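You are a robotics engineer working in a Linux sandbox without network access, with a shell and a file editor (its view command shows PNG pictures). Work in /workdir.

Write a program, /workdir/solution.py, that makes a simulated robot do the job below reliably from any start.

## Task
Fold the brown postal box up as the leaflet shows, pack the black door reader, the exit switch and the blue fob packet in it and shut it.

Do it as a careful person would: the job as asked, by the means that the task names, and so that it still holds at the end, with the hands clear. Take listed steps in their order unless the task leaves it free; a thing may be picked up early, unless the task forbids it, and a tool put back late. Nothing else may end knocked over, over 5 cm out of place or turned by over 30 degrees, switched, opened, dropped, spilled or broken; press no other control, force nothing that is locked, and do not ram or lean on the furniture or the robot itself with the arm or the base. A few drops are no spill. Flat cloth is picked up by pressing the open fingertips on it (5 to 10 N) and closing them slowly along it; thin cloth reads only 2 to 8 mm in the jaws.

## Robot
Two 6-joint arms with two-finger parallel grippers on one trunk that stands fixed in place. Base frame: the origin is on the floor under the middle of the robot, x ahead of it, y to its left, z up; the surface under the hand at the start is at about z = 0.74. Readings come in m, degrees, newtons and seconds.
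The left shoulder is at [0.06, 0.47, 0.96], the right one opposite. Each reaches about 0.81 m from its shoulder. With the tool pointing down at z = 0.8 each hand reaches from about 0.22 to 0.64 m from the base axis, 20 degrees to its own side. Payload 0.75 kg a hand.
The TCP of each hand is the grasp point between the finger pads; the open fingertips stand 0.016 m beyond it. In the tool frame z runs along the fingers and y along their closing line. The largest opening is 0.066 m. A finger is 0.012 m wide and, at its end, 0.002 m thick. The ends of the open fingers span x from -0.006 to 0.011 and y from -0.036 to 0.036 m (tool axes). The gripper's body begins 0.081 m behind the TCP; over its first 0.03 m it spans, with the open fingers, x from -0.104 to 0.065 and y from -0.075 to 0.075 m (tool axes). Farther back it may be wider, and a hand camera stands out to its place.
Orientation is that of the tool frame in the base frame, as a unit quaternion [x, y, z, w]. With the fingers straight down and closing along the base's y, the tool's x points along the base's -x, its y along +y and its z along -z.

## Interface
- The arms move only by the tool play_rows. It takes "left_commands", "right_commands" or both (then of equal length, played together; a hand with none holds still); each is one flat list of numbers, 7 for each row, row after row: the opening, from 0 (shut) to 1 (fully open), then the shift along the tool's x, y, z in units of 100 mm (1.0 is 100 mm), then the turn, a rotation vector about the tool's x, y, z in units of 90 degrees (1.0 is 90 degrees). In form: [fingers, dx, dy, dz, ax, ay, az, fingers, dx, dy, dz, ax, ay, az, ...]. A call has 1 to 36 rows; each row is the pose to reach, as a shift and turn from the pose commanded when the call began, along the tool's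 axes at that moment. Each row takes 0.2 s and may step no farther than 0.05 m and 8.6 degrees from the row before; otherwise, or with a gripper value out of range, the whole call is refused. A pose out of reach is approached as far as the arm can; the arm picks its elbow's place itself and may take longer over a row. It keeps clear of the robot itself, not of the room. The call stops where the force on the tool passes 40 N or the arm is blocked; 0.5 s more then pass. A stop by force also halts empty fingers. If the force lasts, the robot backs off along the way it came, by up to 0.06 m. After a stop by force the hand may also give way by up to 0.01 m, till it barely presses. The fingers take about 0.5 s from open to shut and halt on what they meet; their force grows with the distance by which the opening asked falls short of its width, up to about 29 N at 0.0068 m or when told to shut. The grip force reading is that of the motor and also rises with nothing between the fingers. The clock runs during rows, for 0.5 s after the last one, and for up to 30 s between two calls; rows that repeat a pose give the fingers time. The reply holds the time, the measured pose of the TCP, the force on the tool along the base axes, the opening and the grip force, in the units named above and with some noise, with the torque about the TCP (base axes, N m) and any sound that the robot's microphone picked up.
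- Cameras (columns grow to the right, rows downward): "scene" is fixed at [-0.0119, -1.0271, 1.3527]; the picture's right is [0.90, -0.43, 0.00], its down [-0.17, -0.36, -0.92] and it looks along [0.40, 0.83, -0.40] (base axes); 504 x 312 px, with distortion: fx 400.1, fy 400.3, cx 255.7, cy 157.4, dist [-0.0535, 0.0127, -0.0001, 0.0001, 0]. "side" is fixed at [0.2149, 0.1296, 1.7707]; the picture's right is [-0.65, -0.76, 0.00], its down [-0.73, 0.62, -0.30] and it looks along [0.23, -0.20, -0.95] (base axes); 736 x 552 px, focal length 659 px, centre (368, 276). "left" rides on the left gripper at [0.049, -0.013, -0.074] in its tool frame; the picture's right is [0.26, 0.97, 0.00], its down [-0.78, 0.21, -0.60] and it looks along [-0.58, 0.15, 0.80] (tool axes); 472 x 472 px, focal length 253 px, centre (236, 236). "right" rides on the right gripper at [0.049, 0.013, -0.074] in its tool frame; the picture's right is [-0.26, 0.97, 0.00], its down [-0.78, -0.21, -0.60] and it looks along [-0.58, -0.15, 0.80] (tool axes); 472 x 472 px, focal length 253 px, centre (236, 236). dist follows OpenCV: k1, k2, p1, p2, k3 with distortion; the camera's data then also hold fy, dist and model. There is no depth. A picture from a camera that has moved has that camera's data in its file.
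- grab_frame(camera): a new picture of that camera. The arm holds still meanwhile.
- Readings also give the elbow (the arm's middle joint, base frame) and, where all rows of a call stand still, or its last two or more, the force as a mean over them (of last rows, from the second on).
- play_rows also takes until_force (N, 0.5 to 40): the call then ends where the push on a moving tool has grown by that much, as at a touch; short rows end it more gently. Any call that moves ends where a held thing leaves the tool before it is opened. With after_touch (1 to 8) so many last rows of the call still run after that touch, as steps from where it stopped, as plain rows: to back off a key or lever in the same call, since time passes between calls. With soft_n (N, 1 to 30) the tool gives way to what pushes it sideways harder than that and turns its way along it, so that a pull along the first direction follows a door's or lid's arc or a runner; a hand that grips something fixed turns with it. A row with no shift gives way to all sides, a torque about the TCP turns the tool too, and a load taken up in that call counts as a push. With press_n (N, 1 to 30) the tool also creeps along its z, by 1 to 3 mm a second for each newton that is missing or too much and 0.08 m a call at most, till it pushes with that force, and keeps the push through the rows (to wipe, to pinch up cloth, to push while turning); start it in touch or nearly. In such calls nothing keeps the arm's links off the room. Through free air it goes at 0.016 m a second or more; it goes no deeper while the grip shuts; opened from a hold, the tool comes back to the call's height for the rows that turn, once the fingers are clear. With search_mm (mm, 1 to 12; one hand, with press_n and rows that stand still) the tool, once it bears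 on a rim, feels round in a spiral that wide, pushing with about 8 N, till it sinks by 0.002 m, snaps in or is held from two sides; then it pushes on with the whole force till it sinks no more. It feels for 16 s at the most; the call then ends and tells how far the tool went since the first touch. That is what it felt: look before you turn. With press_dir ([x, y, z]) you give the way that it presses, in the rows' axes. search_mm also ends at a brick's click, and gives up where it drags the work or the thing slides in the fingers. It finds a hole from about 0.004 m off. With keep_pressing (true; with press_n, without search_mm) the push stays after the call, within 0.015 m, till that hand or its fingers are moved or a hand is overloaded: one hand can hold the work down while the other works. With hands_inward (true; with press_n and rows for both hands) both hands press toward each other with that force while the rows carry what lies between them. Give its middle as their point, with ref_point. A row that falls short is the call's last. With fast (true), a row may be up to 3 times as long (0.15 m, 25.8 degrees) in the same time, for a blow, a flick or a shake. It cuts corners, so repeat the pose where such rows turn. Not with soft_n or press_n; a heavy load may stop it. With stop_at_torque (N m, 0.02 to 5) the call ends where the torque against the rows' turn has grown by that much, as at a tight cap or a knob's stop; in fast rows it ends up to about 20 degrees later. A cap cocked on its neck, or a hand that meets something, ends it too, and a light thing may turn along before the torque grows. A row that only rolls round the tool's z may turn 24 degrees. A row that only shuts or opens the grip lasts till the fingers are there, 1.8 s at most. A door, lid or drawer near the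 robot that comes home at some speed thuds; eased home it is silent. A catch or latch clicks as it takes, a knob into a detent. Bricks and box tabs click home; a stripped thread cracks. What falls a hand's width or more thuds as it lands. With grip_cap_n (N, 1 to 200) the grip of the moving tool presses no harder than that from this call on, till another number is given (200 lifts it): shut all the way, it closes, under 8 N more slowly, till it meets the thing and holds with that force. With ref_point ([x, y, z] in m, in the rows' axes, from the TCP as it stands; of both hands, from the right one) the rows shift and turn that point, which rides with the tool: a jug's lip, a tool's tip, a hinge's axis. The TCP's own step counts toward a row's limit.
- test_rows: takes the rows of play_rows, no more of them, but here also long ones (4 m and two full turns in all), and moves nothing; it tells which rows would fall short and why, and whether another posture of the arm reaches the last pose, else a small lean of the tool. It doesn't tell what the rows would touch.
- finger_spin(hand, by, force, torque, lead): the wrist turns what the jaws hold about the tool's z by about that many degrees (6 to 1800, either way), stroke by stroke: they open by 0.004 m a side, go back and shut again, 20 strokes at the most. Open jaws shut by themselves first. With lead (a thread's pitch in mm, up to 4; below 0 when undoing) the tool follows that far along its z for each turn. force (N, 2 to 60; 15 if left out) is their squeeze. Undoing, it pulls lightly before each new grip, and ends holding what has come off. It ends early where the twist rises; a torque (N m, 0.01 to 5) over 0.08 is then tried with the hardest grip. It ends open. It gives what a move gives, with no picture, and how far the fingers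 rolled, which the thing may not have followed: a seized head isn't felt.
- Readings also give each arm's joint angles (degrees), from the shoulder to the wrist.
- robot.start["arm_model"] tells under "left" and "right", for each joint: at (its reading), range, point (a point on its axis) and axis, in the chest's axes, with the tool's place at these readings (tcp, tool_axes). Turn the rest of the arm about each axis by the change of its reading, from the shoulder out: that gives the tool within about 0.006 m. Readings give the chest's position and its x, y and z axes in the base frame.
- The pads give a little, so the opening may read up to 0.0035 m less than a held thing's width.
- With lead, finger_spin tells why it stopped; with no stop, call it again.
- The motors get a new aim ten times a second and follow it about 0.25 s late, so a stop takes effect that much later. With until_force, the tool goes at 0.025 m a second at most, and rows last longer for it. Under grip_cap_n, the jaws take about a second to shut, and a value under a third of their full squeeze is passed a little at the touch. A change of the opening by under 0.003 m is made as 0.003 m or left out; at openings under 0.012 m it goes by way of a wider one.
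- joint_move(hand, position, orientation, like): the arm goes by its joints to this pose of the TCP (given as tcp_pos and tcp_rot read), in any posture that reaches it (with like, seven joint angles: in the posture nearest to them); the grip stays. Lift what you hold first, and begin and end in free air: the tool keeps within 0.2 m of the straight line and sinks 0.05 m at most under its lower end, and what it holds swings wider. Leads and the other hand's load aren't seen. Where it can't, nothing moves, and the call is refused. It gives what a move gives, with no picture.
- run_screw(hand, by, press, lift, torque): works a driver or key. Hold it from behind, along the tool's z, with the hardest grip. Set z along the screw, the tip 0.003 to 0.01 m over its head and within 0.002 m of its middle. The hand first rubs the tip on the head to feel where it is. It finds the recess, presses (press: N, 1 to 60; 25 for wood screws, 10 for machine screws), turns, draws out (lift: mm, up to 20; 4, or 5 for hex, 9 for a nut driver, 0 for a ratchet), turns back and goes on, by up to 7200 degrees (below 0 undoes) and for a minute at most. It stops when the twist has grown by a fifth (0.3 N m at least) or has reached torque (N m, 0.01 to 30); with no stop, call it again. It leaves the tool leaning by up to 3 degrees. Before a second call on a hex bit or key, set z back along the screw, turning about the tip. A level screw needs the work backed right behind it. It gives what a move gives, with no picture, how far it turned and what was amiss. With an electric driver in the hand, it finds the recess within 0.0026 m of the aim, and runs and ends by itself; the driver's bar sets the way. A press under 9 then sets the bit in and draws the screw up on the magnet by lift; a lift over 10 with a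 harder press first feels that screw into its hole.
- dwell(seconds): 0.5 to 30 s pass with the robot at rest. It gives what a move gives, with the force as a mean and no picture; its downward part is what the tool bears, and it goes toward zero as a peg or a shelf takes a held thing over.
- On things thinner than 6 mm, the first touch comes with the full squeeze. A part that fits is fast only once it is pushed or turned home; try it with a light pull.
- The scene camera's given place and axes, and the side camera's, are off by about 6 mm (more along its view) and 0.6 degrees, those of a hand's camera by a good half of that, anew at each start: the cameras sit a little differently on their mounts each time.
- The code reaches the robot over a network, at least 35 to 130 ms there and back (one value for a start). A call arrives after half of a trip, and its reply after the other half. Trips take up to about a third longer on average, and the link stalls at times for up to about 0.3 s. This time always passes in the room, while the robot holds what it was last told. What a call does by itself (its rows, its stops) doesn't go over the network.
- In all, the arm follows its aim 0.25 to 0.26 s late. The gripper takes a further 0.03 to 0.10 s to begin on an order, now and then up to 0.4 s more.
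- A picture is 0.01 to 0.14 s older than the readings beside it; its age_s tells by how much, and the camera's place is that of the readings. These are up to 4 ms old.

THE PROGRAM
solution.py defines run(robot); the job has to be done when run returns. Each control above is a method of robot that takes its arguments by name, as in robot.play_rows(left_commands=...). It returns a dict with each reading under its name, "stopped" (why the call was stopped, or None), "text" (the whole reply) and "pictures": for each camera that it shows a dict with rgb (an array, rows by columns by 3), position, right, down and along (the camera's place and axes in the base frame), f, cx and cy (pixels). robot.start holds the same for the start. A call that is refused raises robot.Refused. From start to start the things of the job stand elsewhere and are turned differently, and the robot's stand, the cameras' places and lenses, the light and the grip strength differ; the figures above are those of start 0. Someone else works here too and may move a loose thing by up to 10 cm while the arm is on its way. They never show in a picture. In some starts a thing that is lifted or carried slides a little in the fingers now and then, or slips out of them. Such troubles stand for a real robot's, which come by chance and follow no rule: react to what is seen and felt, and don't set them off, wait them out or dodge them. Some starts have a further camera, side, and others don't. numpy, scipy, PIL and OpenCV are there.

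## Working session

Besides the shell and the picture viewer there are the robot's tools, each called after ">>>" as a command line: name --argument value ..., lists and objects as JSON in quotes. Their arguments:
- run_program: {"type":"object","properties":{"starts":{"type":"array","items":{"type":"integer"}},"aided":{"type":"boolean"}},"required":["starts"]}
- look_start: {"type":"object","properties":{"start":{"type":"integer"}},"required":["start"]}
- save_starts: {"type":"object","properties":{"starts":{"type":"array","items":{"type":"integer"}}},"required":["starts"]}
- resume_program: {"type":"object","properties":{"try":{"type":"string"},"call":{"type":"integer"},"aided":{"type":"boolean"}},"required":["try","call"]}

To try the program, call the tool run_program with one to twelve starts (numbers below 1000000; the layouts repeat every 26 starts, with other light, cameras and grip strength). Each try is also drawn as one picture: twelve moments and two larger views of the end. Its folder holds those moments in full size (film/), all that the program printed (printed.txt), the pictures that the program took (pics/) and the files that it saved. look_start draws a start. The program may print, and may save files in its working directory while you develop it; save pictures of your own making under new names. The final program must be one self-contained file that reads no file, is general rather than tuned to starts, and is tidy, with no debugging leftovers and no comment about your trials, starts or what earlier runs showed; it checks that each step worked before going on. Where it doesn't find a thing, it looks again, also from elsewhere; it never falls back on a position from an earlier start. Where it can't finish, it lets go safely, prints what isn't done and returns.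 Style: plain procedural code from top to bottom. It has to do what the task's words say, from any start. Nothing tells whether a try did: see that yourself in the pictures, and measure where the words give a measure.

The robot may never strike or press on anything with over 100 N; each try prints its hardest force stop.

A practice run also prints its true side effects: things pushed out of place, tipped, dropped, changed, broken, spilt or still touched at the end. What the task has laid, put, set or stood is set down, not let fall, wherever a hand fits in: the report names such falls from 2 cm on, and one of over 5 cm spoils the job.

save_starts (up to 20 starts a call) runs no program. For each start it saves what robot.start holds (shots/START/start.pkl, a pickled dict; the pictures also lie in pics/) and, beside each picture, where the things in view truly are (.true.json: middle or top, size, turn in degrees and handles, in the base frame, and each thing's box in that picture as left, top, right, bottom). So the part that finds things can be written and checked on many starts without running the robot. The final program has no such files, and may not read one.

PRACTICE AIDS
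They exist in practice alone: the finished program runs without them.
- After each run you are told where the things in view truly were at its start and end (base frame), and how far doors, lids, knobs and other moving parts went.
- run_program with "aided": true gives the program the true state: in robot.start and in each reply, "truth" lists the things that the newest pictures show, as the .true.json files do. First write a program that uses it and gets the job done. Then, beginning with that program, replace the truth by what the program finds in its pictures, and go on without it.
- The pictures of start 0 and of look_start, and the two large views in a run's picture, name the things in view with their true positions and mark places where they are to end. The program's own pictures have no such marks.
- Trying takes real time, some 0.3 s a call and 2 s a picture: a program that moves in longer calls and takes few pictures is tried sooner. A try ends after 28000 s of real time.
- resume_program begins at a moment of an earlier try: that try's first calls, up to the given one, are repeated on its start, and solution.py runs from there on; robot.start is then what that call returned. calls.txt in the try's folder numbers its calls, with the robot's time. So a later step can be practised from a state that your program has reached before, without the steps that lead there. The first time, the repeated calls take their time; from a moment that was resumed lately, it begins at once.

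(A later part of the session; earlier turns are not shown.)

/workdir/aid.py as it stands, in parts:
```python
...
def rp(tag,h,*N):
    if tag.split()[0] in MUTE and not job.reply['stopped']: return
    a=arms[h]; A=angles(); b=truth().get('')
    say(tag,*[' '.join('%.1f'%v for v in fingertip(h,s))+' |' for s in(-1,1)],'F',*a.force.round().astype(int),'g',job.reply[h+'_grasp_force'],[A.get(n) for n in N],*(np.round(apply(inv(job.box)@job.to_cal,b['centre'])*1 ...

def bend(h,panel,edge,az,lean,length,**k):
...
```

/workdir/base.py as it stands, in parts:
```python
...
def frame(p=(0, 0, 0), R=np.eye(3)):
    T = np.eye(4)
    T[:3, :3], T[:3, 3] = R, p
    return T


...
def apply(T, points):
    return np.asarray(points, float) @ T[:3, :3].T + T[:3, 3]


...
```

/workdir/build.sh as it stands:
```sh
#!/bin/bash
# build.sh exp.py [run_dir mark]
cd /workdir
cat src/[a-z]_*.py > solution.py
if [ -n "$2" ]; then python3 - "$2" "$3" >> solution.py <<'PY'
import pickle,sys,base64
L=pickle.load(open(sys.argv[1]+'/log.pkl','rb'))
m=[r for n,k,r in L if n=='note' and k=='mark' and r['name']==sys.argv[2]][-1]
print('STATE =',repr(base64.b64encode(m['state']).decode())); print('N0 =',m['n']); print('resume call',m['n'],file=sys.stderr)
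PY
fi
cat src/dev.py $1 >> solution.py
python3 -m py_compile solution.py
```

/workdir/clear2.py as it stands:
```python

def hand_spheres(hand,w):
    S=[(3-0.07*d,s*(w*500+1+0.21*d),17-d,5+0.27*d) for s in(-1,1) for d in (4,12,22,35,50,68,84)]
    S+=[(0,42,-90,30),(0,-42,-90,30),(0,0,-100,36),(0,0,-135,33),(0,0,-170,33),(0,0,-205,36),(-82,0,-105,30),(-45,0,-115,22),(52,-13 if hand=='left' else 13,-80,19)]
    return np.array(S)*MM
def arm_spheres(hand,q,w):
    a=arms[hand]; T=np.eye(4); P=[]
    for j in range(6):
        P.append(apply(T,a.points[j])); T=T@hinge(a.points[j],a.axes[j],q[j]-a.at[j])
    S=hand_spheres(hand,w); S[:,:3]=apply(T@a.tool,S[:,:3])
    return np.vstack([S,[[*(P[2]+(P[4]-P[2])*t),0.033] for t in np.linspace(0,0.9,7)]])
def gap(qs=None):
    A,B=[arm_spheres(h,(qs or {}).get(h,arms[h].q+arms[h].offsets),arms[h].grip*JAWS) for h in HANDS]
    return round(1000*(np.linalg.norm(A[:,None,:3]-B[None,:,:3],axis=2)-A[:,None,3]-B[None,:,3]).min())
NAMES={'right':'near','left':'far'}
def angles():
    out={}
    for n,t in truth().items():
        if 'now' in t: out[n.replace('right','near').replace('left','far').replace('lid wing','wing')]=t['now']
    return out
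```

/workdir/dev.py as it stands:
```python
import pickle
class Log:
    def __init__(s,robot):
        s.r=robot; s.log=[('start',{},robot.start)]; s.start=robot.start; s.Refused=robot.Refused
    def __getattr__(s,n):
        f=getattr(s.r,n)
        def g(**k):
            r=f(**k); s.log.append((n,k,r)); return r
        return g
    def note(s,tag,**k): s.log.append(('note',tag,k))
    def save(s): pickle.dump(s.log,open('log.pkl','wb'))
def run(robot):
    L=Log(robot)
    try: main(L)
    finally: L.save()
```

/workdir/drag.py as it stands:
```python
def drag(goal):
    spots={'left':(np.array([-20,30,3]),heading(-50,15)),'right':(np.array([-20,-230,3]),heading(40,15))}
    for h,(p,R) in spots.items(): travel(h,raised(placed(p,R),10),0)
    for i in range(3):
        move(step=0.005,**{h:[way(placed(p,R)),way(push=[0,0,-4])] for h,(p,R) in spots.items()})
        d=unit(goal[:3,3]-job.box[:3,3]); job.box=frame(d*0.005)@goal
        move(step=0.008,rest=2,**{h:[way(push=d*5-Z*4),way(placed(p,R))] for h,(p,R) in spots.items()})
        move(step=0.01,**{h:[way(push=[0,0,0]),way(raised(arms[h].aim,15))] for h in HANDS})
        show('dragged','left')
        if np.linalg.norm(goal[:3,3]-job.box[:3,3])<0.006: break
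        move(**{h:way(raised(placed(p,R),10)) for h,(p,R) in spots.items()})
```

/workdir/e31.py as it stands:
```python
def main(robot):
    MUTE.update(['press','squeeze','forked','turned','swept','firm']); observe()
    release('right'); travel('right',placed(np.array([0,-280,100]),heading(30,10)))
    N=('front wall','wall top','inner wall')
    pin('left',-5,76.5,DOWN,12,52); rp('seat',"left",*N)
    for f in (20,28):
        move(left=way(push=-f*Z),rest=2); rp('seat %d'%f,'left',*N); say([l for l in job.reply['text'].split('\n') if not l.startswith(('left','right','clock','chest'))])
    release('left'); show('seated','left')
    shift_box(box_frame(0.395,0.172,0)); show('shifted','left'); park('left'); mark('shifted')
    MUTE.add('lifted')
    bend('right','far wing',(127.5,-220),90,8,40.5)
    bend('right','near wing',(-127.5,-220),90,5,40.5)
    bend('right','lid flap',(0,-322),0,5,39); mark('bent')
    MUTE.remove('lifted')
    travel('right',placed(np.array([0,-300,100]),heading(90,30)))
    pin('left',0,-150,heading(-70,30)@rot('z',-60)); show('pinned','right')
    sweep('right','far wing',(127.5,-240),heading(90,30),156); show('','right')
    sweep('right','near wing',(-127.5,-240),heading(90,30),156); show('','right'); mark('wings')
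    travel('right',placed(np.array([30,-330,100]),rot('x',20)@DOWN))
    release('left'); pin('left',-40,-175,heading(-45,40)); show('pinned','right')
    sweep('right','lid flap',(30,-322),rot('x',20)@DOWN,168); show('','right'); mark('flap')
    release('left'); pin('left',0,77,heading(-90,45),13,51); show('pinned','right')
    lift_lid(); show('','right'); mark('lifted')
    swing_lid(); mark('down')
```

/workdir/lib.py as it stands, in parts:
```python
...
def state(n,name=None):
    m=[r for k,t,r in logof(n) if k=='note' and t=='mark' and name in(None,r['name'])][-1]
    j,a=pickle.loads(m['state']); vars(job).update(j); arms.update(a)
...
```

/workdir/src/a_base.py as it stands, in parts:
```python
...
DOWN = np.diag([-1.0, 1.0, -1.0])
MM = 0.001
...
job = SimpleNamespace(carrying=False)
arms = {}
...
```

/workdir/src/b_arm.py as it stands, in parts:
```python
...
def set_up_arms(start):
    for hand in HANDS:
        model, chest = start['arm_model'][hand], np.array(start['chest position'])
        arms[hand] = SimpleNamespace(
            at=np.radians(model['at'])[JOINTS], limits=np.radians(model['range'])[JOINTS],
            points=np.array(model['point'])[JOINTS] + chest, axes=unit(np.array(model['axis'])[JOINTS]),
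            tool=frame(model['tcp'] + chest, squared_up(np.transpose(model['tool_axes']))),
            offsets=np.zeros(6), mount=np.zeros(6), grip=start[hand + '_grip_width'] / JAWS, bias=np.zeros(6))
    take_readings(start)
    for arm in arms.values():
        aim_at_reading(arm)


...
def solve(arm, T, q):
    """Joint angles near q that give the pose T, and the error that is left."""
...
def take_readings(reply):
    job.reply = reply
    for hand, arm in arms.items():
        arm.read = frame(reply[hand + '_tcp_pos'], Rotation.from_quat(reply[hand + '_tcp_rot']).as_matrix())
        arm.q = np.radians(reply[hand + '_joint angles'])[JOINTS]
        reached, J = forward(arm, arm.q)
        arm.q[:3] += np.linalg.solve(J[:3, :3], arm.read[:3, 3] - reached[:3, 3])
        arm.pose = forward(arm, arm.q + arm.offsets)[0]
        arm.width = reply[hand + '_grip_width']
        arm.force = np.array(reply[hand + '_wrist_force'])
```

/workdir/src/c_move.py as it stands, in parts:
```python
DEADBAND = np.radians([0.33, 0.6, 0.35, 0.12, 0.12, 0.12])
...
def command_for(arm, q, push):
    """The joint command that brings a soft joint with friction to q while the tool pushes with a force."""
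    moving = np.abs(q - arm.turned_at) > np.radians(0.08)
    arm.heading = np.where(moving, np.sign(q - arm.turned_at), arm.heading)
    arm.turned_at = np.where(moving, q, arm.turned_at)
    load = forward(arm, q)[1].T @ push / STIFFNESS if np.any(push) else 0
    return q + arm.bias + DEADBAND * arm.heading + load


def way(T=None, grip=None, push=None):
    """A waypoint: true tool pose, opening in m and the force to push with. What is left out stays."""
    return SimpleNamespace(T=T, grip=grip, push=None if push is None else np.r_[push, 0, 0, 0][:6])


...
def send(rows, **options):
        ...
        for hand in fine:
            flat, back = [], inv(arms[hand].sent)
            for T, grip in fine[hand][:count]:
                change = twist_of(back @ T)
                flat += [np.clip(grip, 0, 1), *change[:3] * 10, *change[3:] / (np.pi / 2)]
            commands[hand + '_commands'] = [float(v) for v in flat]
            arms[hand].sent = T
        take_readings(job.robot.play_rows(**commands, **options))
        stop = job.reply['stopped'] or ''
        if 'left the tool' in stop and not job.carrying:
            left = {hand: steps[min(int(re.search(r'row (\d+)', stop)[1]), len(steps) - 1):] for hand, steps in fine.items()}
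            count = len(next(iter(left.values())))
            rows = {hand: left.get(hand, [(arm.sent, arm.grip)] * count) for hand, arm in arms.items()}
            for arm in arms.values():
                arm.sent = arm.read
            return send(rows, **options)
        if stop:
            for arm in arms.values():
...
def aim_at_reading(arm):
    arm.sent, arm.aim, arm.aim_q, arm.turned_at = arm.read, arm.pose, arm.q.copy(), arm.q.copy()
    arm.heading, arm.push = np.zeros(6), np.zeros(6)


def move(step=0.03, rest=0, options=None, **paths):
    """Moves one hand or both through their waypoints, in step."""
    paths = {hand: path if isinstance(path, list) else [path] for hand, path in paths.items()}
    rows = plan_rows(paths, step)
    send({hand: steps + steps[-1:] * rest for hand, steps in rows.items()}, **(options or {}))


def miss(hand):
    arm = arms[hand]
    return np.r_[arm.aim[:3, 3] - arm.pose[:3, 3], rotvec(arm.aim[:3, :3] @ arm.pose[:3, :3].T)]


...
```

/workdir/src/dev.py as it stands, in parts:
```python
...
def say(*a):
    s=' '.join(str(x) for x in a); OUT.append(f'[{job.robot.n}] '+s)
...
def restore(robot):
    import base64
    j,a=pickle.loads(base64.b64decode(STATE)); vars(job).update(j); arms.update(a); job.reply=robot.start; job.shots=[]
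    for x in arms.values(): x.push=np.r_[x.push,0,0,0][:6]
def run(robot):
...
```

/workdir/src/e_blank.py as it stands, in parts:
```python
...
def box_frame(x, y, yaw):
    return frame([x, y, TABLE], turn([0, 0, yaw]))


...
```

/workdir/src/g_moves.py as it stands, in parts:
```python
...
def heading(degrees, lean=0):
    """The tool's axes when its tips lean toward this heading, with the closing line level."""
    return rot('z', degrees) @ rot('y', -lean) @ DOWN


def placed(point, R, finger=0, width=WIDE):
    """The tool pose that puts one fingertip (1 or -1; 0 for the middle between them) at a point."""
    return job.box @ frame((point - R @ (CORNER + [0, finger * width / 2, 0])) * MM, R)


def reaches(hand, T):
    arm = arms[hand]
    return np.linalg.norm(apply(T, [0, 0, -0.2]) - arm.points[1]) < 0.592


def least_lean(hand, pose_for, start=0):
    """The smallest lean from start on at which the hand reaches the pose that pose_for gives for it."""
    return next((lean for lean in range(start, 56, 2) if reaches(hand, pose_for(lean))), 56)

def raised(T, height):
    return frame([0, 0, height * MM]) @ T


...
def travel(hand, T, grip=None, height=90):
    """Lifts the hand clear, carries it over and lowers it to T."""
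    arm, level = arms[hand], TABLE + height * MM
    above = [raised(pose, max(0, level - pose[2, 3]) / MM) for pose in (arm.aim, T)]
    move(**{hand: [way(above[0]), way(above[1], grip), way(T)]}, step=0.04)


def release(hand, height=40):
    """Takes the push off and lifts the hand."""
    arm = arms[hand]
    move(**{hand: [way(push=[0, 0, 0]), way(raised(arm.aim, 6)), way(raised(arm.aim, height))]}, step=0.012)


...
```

```bash
cd /workdir
python3 - <<'E'
s=open('src/c_move.py').read()
s=s.replace("    return q + arm.bias + DEADBAND * arm.heading + load\n","    return np.clip(q + arm.bias + DEADBAND * arm.heading + load, arm.limits[:, 0] + 0.01, arm.limits[:, 1] - 0.01)\n")
s=s.replace("""        stop = job.reply['stopped'] or ''
""","""        for hand, arm in arms.items():
            arm.astray |= f'{hand} hand out of reach' in job.reply['text']
        stop = job.reply['stopped'] or ''
""")
s=s.replace("""def move(step=0.03""",'''def reset_command(hand):
    """In free air: sets the arm's command anew, after the robot has cut one short."""
    arm = arms[hand]
    take_readings(job.robot.joint_move(
        hand=hand, position=arm.read[:3, 3].tolist(), like=list(job.reply[hand + '_joint angles']),
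        orientation=Rotation.from_matrix(arm.read[:3, :3]).as_quat().tolist()))
    aim_at_reading(arm)
    arm.astray, arm.bias = False, np.zeros(6)


def move(step=0.03''')
s=s.replace("""    arm = arms[hand]
    take_readings(job.robot.joint_move(
        hand=hand, position=arm.read[:3, 3].tolist(), like=list(job.reply[hand + '_joint angles']),
        orientation=Rotation.from_matrix(arm.read[:3, :3]).as_quat().tolist()))
    aim_at_reading(arm)
    arm.astray, arm.bias = False, np.zeros(6)
""","""    arm, T = arms[hand], arms[hand].read
    take_readings(job.robot.joint_move(hand=hand, position=T[:3, 3].tolist(), like=job.reply[hand + '_joint angles'],
                                       orientation=Rotation.from_matrix(T[:3, :3]).as_quat().tolist()))
    aim_at_reading(arm)
    arm.sent, arm.astray, arm.bias = T, False, np.zeros(6)
""")
open('src/c_move.py','w').write(s)
s=open('src/b_arm.py').read()
s=s.replace("bias=np.zeros(6))","bias=np.zeros(6),\n            astray=False)")
open('src/b_arm.py','w').write(s)
s=open('src/dev.py').read()
s=s.replace("x.push=np.r_[x.push,0,0,0][:6]","x.astray=getattr(x,'astray',False)")
open('src/dev.py','w').write(s)
s=open('src/g_moves.py').read()
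s=s.replace('''    arm = arms[hand]
    return np.linalg.norm(apply(T, [0, 0, -0.2]) - arm.points[1]) < 0.592
''','''    """Whether the arm reaches a pose with enough of its shoulder's range left to press there."""
    arm = arms[hand]
    wrist = apply(T, [0, 0, -0.2]) - arm.points[1]
    return np.linalg.norm(wrist) < 0.58 + 0.2 * min(wrist[2], 0.06)
''')
s=s.replace('''    above = [raised(pose, max(0, level - pose[2, 3]) / MM) for pose in (arm.aim, T)]
''','''    above = [raised(pose, max(0, level - pose[2, 3]) / MM) for pose in (arm.aim, T)]
    if arm.astray:
        move(**{hand: way(above[0])})
        reset_command(hand)
''')
open('src/g_moves.py','w').write(s)
s=open('aid.py').read()
s=s.replace("*[l for l in job.reply['text'].split('\\n') if 'sound' in l or 'hear' in l])","job.reply.get('heard',''),'ASTRAY' if a.astray else '')")
open('aid.py','w').write(s)
s=open('e31.py').read()
s=s.replace("    release('right'); travel('right',placed(np.array([0,-280,100]),heading(30,10)))\n","    release('right'); reset_command('right'); travel('right',placed(np.array([0,-280,100]),heading(30,10))); say(miss('right')*1000)\n")
s=s.replace("for f in (20,28):","for f in (20,):").replace("; say([l for l in job.reply['text'].split('\\n') if not l.startswith(('left','right','clock','chest'))])","")
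s=s.replace("box_frame(0.395,0.172,0)","box_frame(0.388,0.17,0)").replace("(127.5,-220),90,8","(127.5,-243),90,9").replace("(-127.5,-220),90,5","(-127.5,-225),90,5")
open('e31.py','w').write(s)
E
cat > /tmp/t2.py <<'E'
exec(open('lib.py').read()); state(43,'rolled'); a=arms['right']
for dz in (-0.08,-0.05,-0.02,0,0.03,0.08):
    row=[]
    for d in (0.55,0.56,0.57,0.58,0.59):
        h=np.sqrt(d*d-dz*dz); T=frame(a.points[1]+[h*.7071,h*.7071,dz-0.2],DOWN); q,e=solve(a,T,a.q); row.append(round(np.degrees(q[1])))
    print(dz,row,0.58+0.2*min(dz,0.06))
E
python3 /tmp/t2.py; ./go.sh e31.py runs/043_start0 rolled
```

```text
-0.08 [63, 65, 67, 70, 74] 0.564
-0.05 [59, 62, 64, 67, 71] 0.57
-0.02 [56, 59, 61, 64, 68] 0.576
0 [54, 57, 59, 62, 66] 0.58
0.03 [51, 54, 56, 59, 63] 0.586
0.08 [46, 48, 51, 54, 58] 0.592
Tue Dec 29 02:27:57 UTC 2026resume call 200
```

>>> resume_program --try "043_start0" --call 200 --aided true

```text
start 0: the program ran to its end; ended at 698 s after 145 calls; force stops 0; side effects: none; picture: runs/045_start0/film.png
truly, at the start (base frame, m): brown postal box middle [0.5, 0.2, 0.741], turned -180.0 degrees; black door reader middle [0.563, -0.262, 0.757], turned -89.0 degrees; brown postal box inside top [0.5, 0.198, 0.743], turned -180.0 degrees; exit switch middle [0.478, -0.264, 0.757], turned -89.0 degrees; blue fob packet middle [0.395, -0.266, 0.756], turned -89.0 degrees; brown postal box right back ear middle [0.385, 0.094, 0.741], turned to 0.0 degrees (shut 90.0, open 0.0); brown postal box right side middle [0.384, 0.2, 0.741], turned to 0.0 degrees (shut 90.0, open 0.0); brown postal box right lid wing middle [0.395, -0.01, 0.741], turned to 0.0 degrees (shut 90.0, open 0.0); brown postal box right front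 ear middle [0.384, 0.307, 0.741], turned to -0.0 degrees (shut 90.0, open 0.0); brown postal box back wall middle [0.5, 0.094, 0.741], turned to -0.0 degrees (shut 90.0, open 0.0); order board middle [0.473, -0.264, 0.744], turned -89.0 degrees; brown postal box lid middle [0.5, -0.007, 0.741], turned to 0.0 degrees (shut 90.0, open 0.0); brown postal box front wall middle [0.5, 0.305, 0.741], turned to -0.0 degrees (shut 90.0, open 0.0); brown postal box lid flap middle [0.5, -0.103, 0.741], turned to 0.0 degrees (shut 90.0, open 0.0); brown postal box wall top middle [0.5, 0.333, 0.741], turned to -0.0 degrees (shut 90.0, open 0.0); brown postal box inner wall middle [0.5, 0.36, 0.741], turned to 0.0 degrees (shut 90.0, open 0.0)
truly, at the end (base frame, m): brown postal box middle [0.39, 0.179, 0.742], turned -179.0 degrees; black door reader middle [0.563, -0.262, 0.757], turned -89.0 degrees; brown postal box inside top [0.39, 0.177, 0.743], turned -179.0 degrees; exit switch middle [0.478, -0.264, 0.757], turned -89.0 degrees; blue fob packet middle [0.395, -0.266, 0.756], turned -89.0 degrees; brown postal box wall top middle [0.388, 0.257, 0.789], turned to 91.1 degrees (shut 90.0, open 0.0); brown postal box inner wall middle [0.388, 0.253, 0.766], turned to 88.0 degrees (shut 90.0, open 0.0); brown postal box front wall middle [0.388, 0.26, 0.766], turned to 89.4 degrees (shut 90.0, open 0.0); brown postal box right side middle [0.299, 0.176, 0.766], turned to 90.0 degrees (shut 90.0, open 0.0); brown postal box right front ear middle [0.326, 0.255, 0.766], turned to 89.6 degrees (shut 90.0, open 0.0); brown postal box left side middle [0.482, 0.181, 0.766], turned to 90.0 degrees (shut 90.0, open 0.0); brown postal box right back ear middle [0.328, 0.095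, 0.765], turned to 83.0 degrees (shut 90.0, open 0.0); brown postal box left back ear middle [0.457, 0.099, 0.765], turned to 84.3 degrees (shut 90.0, open 0.0); brown postal box back wall middle [0.393, 0.073, 0.742], turned to -0.0 degrees (shut 90.0, open 0.0); brown postal box lid middle [0.396, -0.028, 0.741], turned to 0.0 degrees (shut 90.0, open 0.0); brown postal box left lid wing middle [0.481, -0.029, 0.76], turned to 94.4 degrees (shut 90.0, open 0.0)
truly, parts that move: brown postal box right back ear turns from 90 (shut) to 0 (open) degrees: 0 at the start, 0 to 83 on the way, 83 at the end; brown postal box right side turns from 90 (shut) to 0 (open) degrees: 0 at the start, 0 to 90 on the way, 90 at the end; brown postal box right lid wing turns from 90 (shut) to 0 (open) degrees: 0 at the start, 0 to 34.5 on the way, 12.6 at the end; brown postal box right front ear turns from 90 (shut) to 0 (open) degrees: -0 at the start, -0 to 89.6 on the way, 89.6 at the end; brown postal box back wall turns from 90 (shut) to 0 (open) degrees: -0 at the start, -0 to 0.1 on the way, -0 at the end; brown postal box lid turns from 90 (shut) to 0 (open) degrees: 0 at the start, 0 to 0 on the way, 0 at the end; brown postal box front wall turns from 90 (shut) to 0 (open) degrees: -0 at the start, -0 to 89.8 on the way, 89.4 at the end; brown postal box lid flap turns from 90 (shut) to 0 (open) degrees: 0 at the start, -0.1 to 172 on the way, 103.4 at the end
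```

```bash
cd /workdir; d=$(ls -d runs/* | tail -1); cat $d/out.txt
```

```text
[203] [  2.7   5.7  16.5  29.8 -19.5  -3.2]
[207] seat -3.6 74.8 51.4 | -3.6 74.8 51.4 | F 0 0 16 g 21.6 [89.5, 83.4, 95.7] -1 -2 2    
[208] seat 20 -3.8 74.4 50.5 | -3.8 74.4 50.5 | F 1 -1 24 g 21.4 [89.4, 91.6, 87.5] -1 -2 2    
[210] seated [385.1 232.3   0.5] ns=90 fs=90 nfe=90 ffe=90 nbe=83 fbe=84 fw=89 wt=92 iw=87 t 438.5 gap 230
[216] shifted [386.  168.2   0.1] ns=90 fs=90 nfe=90 ffe=90 nbe=83 fbe=84 fw=89 wt=91 iw=88 t 447.1 gap 166
[217] MARK shifted
[233] far wing [384.4 170.   -0.8] ns=90 fs=90 nfe=90 ffe=90 nbe=83 fbe=84 fw=89 wt=91 iw=88 fw=15 t 480.6 gap 275
[249] near wing [391.7 171.8  -0.4] ns=90 fs=90 nfe=90 ffe=90 nbe=83 fbe=84 fw=89 wt=91 iw=88 nw=16 fw=15 t 512.0 gap 236
[265] lid flap [391.4 183.2  -0.1] ns=90 fs=90 nfe=90 ffe=90 nbe=83 fbe=84 fw=89 wt=91 iw=88 lf=15 nw=16 fw=15 t 544.5 gap 272
[265] MARK bent
[271] pinned [391.7 183.1  -0.2] ns=90 fs=90 nfe=90 ffe=90 nbe=83 fbe=84 fw=89 wt=91 iw=88 lf=15 nw=16 fw=15 t 555.8 gap 124
[282] held 56.1 -239.0 12.3 | -9.9 -239.2 12.3 | F 1 -1 2 g 0.2 [158.5] 4 -3 2    
[284]  [395.1 180.2  -2.5] ns=90 fs=90 nfe=90 ffe=90 nbe=83 fbe=84 fw=89 wt=91 iw=88 lf=15 nw=16 fw=94 t 579.6 gap 78
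[296] held 7.3 -240.1 14.3 | -58.7 -240.2 14.5 | F 0 0 -2 g 0.0 [15.8] -4 1 2    
[298]  [391.3 181.8   1. ] ns=90 fs=90 nfe=90 ffe=90 nbe=83 fbe=84 fw=89 wt=91 iw=88 lf=15 nw=16 fw=94 t 604.8 gap 73
[298] MARK wings
[303] pinned [391.1 180.9   1.1] ns=90 fs=90 nfe=90 ffe=90 nbe=83 fbe=84 fw=89 wt=91 iw=88 lf=15 nw=16 fw=94 t 616.0 gap 113
[315] held 27.3 -254.0 6.8 | 27.6 -191.9 29.1 | F -3 -5 4 g 0.3 [172.0] 0 -1 2    
[317]  [391.2 180.6   1.3] ns=90 fs=90 nfe=90 ffe=90 nbe=83 fbe=84 fw=89 wt=91 iw=88 lf=103 nw=16 fw=94 t 640.1 gap 61
[317] MARK flap
[323] pinned [391.6 179.8   1.4] ns=90 fs=90 nfe=90 ffe=90 nbe=83 fbe=84 fw=89 wt=91 iw=88 lf=103 nw=16 fw=94 t 648.6 gap 289
[328] wing held -107.6 -208.7 4.7 | -107.6 -208.7 4.7 | F 0 -3 3 g 3.3 [-0.0, 0.0, 9.2, 103.4] 0 0 2    
[329] lifted -107.0 -163.0 93.1 | -107.0 -163.0 93.1 | F -2 -4 1 g 3.3 [-0.0, 0.0, 12.6, 103.4] 0 0 2    
[333]  [391.7 179.9   1.6] ns=90 fs=90 nfe=90 ffe=90 nbe=83 fbe=84 fw=89 wt=91 iw=88 lf=103 nw=13 fw=94 t 671.9 gap 176
[333] MARK lifted
[335] under -13.2 -211.5 121.6 | -13.2 -211.5 121.6 | F 0 0 -3 g 22.7 [-0.0, 0.0, 12.6, 94.4, 103.4, None] 0 0 2    
[336] upright -12.1 -60.6 171.2 | -12.1 -60.6 171.2 | F -2 -3 0 g 22.3 [-0.0, 0.0, 12.6, 94.4, None, 83.0] 0 0 2    
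[337] over -12.6 0.4 107.9 | -12.6 0.4 107.9 | F -3 -4 1 g 22.6 [-0.0, 0.0, 12.6, 94.4, None, 83.0] 0 0 2    
[337] MARK over
[340] lid 64 -12.9 5.9 93.0 | -12.9 5.9 93.0 | F -2 -4 2 g 22.9 [-0.0, 0.0, 12.6, 94.4, None, 83.0] 0 0 2    
[341] lid 70 -10.8 10.7 84.7 | -10.8 10.7 84.7 | F -3 -5 1 g 23.0 [-0.0, 0.0, 12.6, 94.4, None, 83.0] 0 0 2    
[342] lid 75 -10.9 14.2 76.9 | -10.9 14.2 76.9 | F -2 -4 2 g 22.6 [-0.0, 0.0, 12.6, 94.4, None, 83.0] 0 0 2    
[343] lid 80 -10.5 15.0 67.4 | -10.5 15.0 67.4 | F -2 -5 1 g 22.3 [-0.0, 0.0, 12.6, 94.4, None, 83.0] 0 0 2    
[344] lid 85 -11.0 16.2 60.2 | -11.0 16.2 60.2 | F -2 -4 2 g 22.7 [-0.0, 0.0, 12.6, 94.4, None, 83.0] 0 0 2    
[345] lid 90 -11.9 16.9 50.1 | -11.9 16.9 50.1 | F -3 -4 2 g 22.7 [-0.0, 0.0, 12.6, 94.4, None, 83.0] 0 0 2    
[345] MARK down
```

```bash
cd /workdir; ls; ls runs | tail -8; wc -l src/*.py *.py | tail -70; cat go.sh
```

```text
__pycache__
aid.py
an1.py
an2.py
an3.py
an4.py
an5.py
an6.py
an7.py
an8.py
base.py
build.sh
cal.py
clear.py
clear2.py
dev.py
drag.py
dry.py
e1.py
e10.py
e11.py
e12.py
e13.py
e14.py
e15.py
e16.py
e17.py
e18.py
e19.py
e2.py
e20.py
e21.py
e22.py
e23.py
e24.py
e25.py
e26.py
e27.py
e28.py
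e29.py
e3.py
e30.py
e31.py
e4.py
e5.py
e6.py
e7.py
e8.py
e9.py
fit0.py
go.sh
kin0.py
lib.py
mv0.py
pics
roll2.py
runs
shots
solution.py
span.py
src
srch.py
start0
tr.py
vis.py
039_start22
040_start22
041_start22
042_start0
042_start22
043_start0
044_start0
045_start0
    82 src/a_base.py
    49 src/b_arm.py
   143 src/c_move.py
   123 src/d_see.py
    34 src/dev.py
    89 src/e_blank.py
    22 src/f_panels.py
   280 src/g_moves.py
    29 aid.py
    18 an1.py
    34 an2.py
    13 an3.py
    65 an4.py
    20 an5.py
    33 an6.py
    35 an7.py
    37 an8.py
    39 base.py
    38 cal.py
    30 clear.py
    20 clear2.py
    15 dev.py
    11 drag.py
    40 dry.py
    16 e1.py
    20 e10.py
    16 e11.py
    22 e12.py
     3 e13.py
     7 e14.py
    11 e15.py
     8 e16.py
    10 e17.py
    15 e18.py
    12 e19.py
    10 e2.py
     6 e20.py
     7 e21.py
     2 e22.py
    20 e23.py
    15 e24.py
    10 e25.py
     8 e26.py
    15 e27.py
    27 e28.py
    44 e29.py
    33 e3.py
     3 e30.py
    24 e31.py
    18 e4.py
    16 e5.py
    33 e6.py
    36 e7.py
    22 e8.py
    22 e9.py
    69 fit0.py
    29 kin0.py
    28 lib.py
    46 mv0.py
    25 roll2.py
   930 solution.py
    58 span.py
    30 srch.py
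    11 tr.py
    18 vis.py
  3054 total
#!/bin/bash
# go.sh exp.py run mark
sed -n '1,/^TIP=/p' cal.py | cat - clear2.py aid.py drag.py $1 > /tmp/e.py; ./build.sh /tmp/e.py $2 $3; date
```

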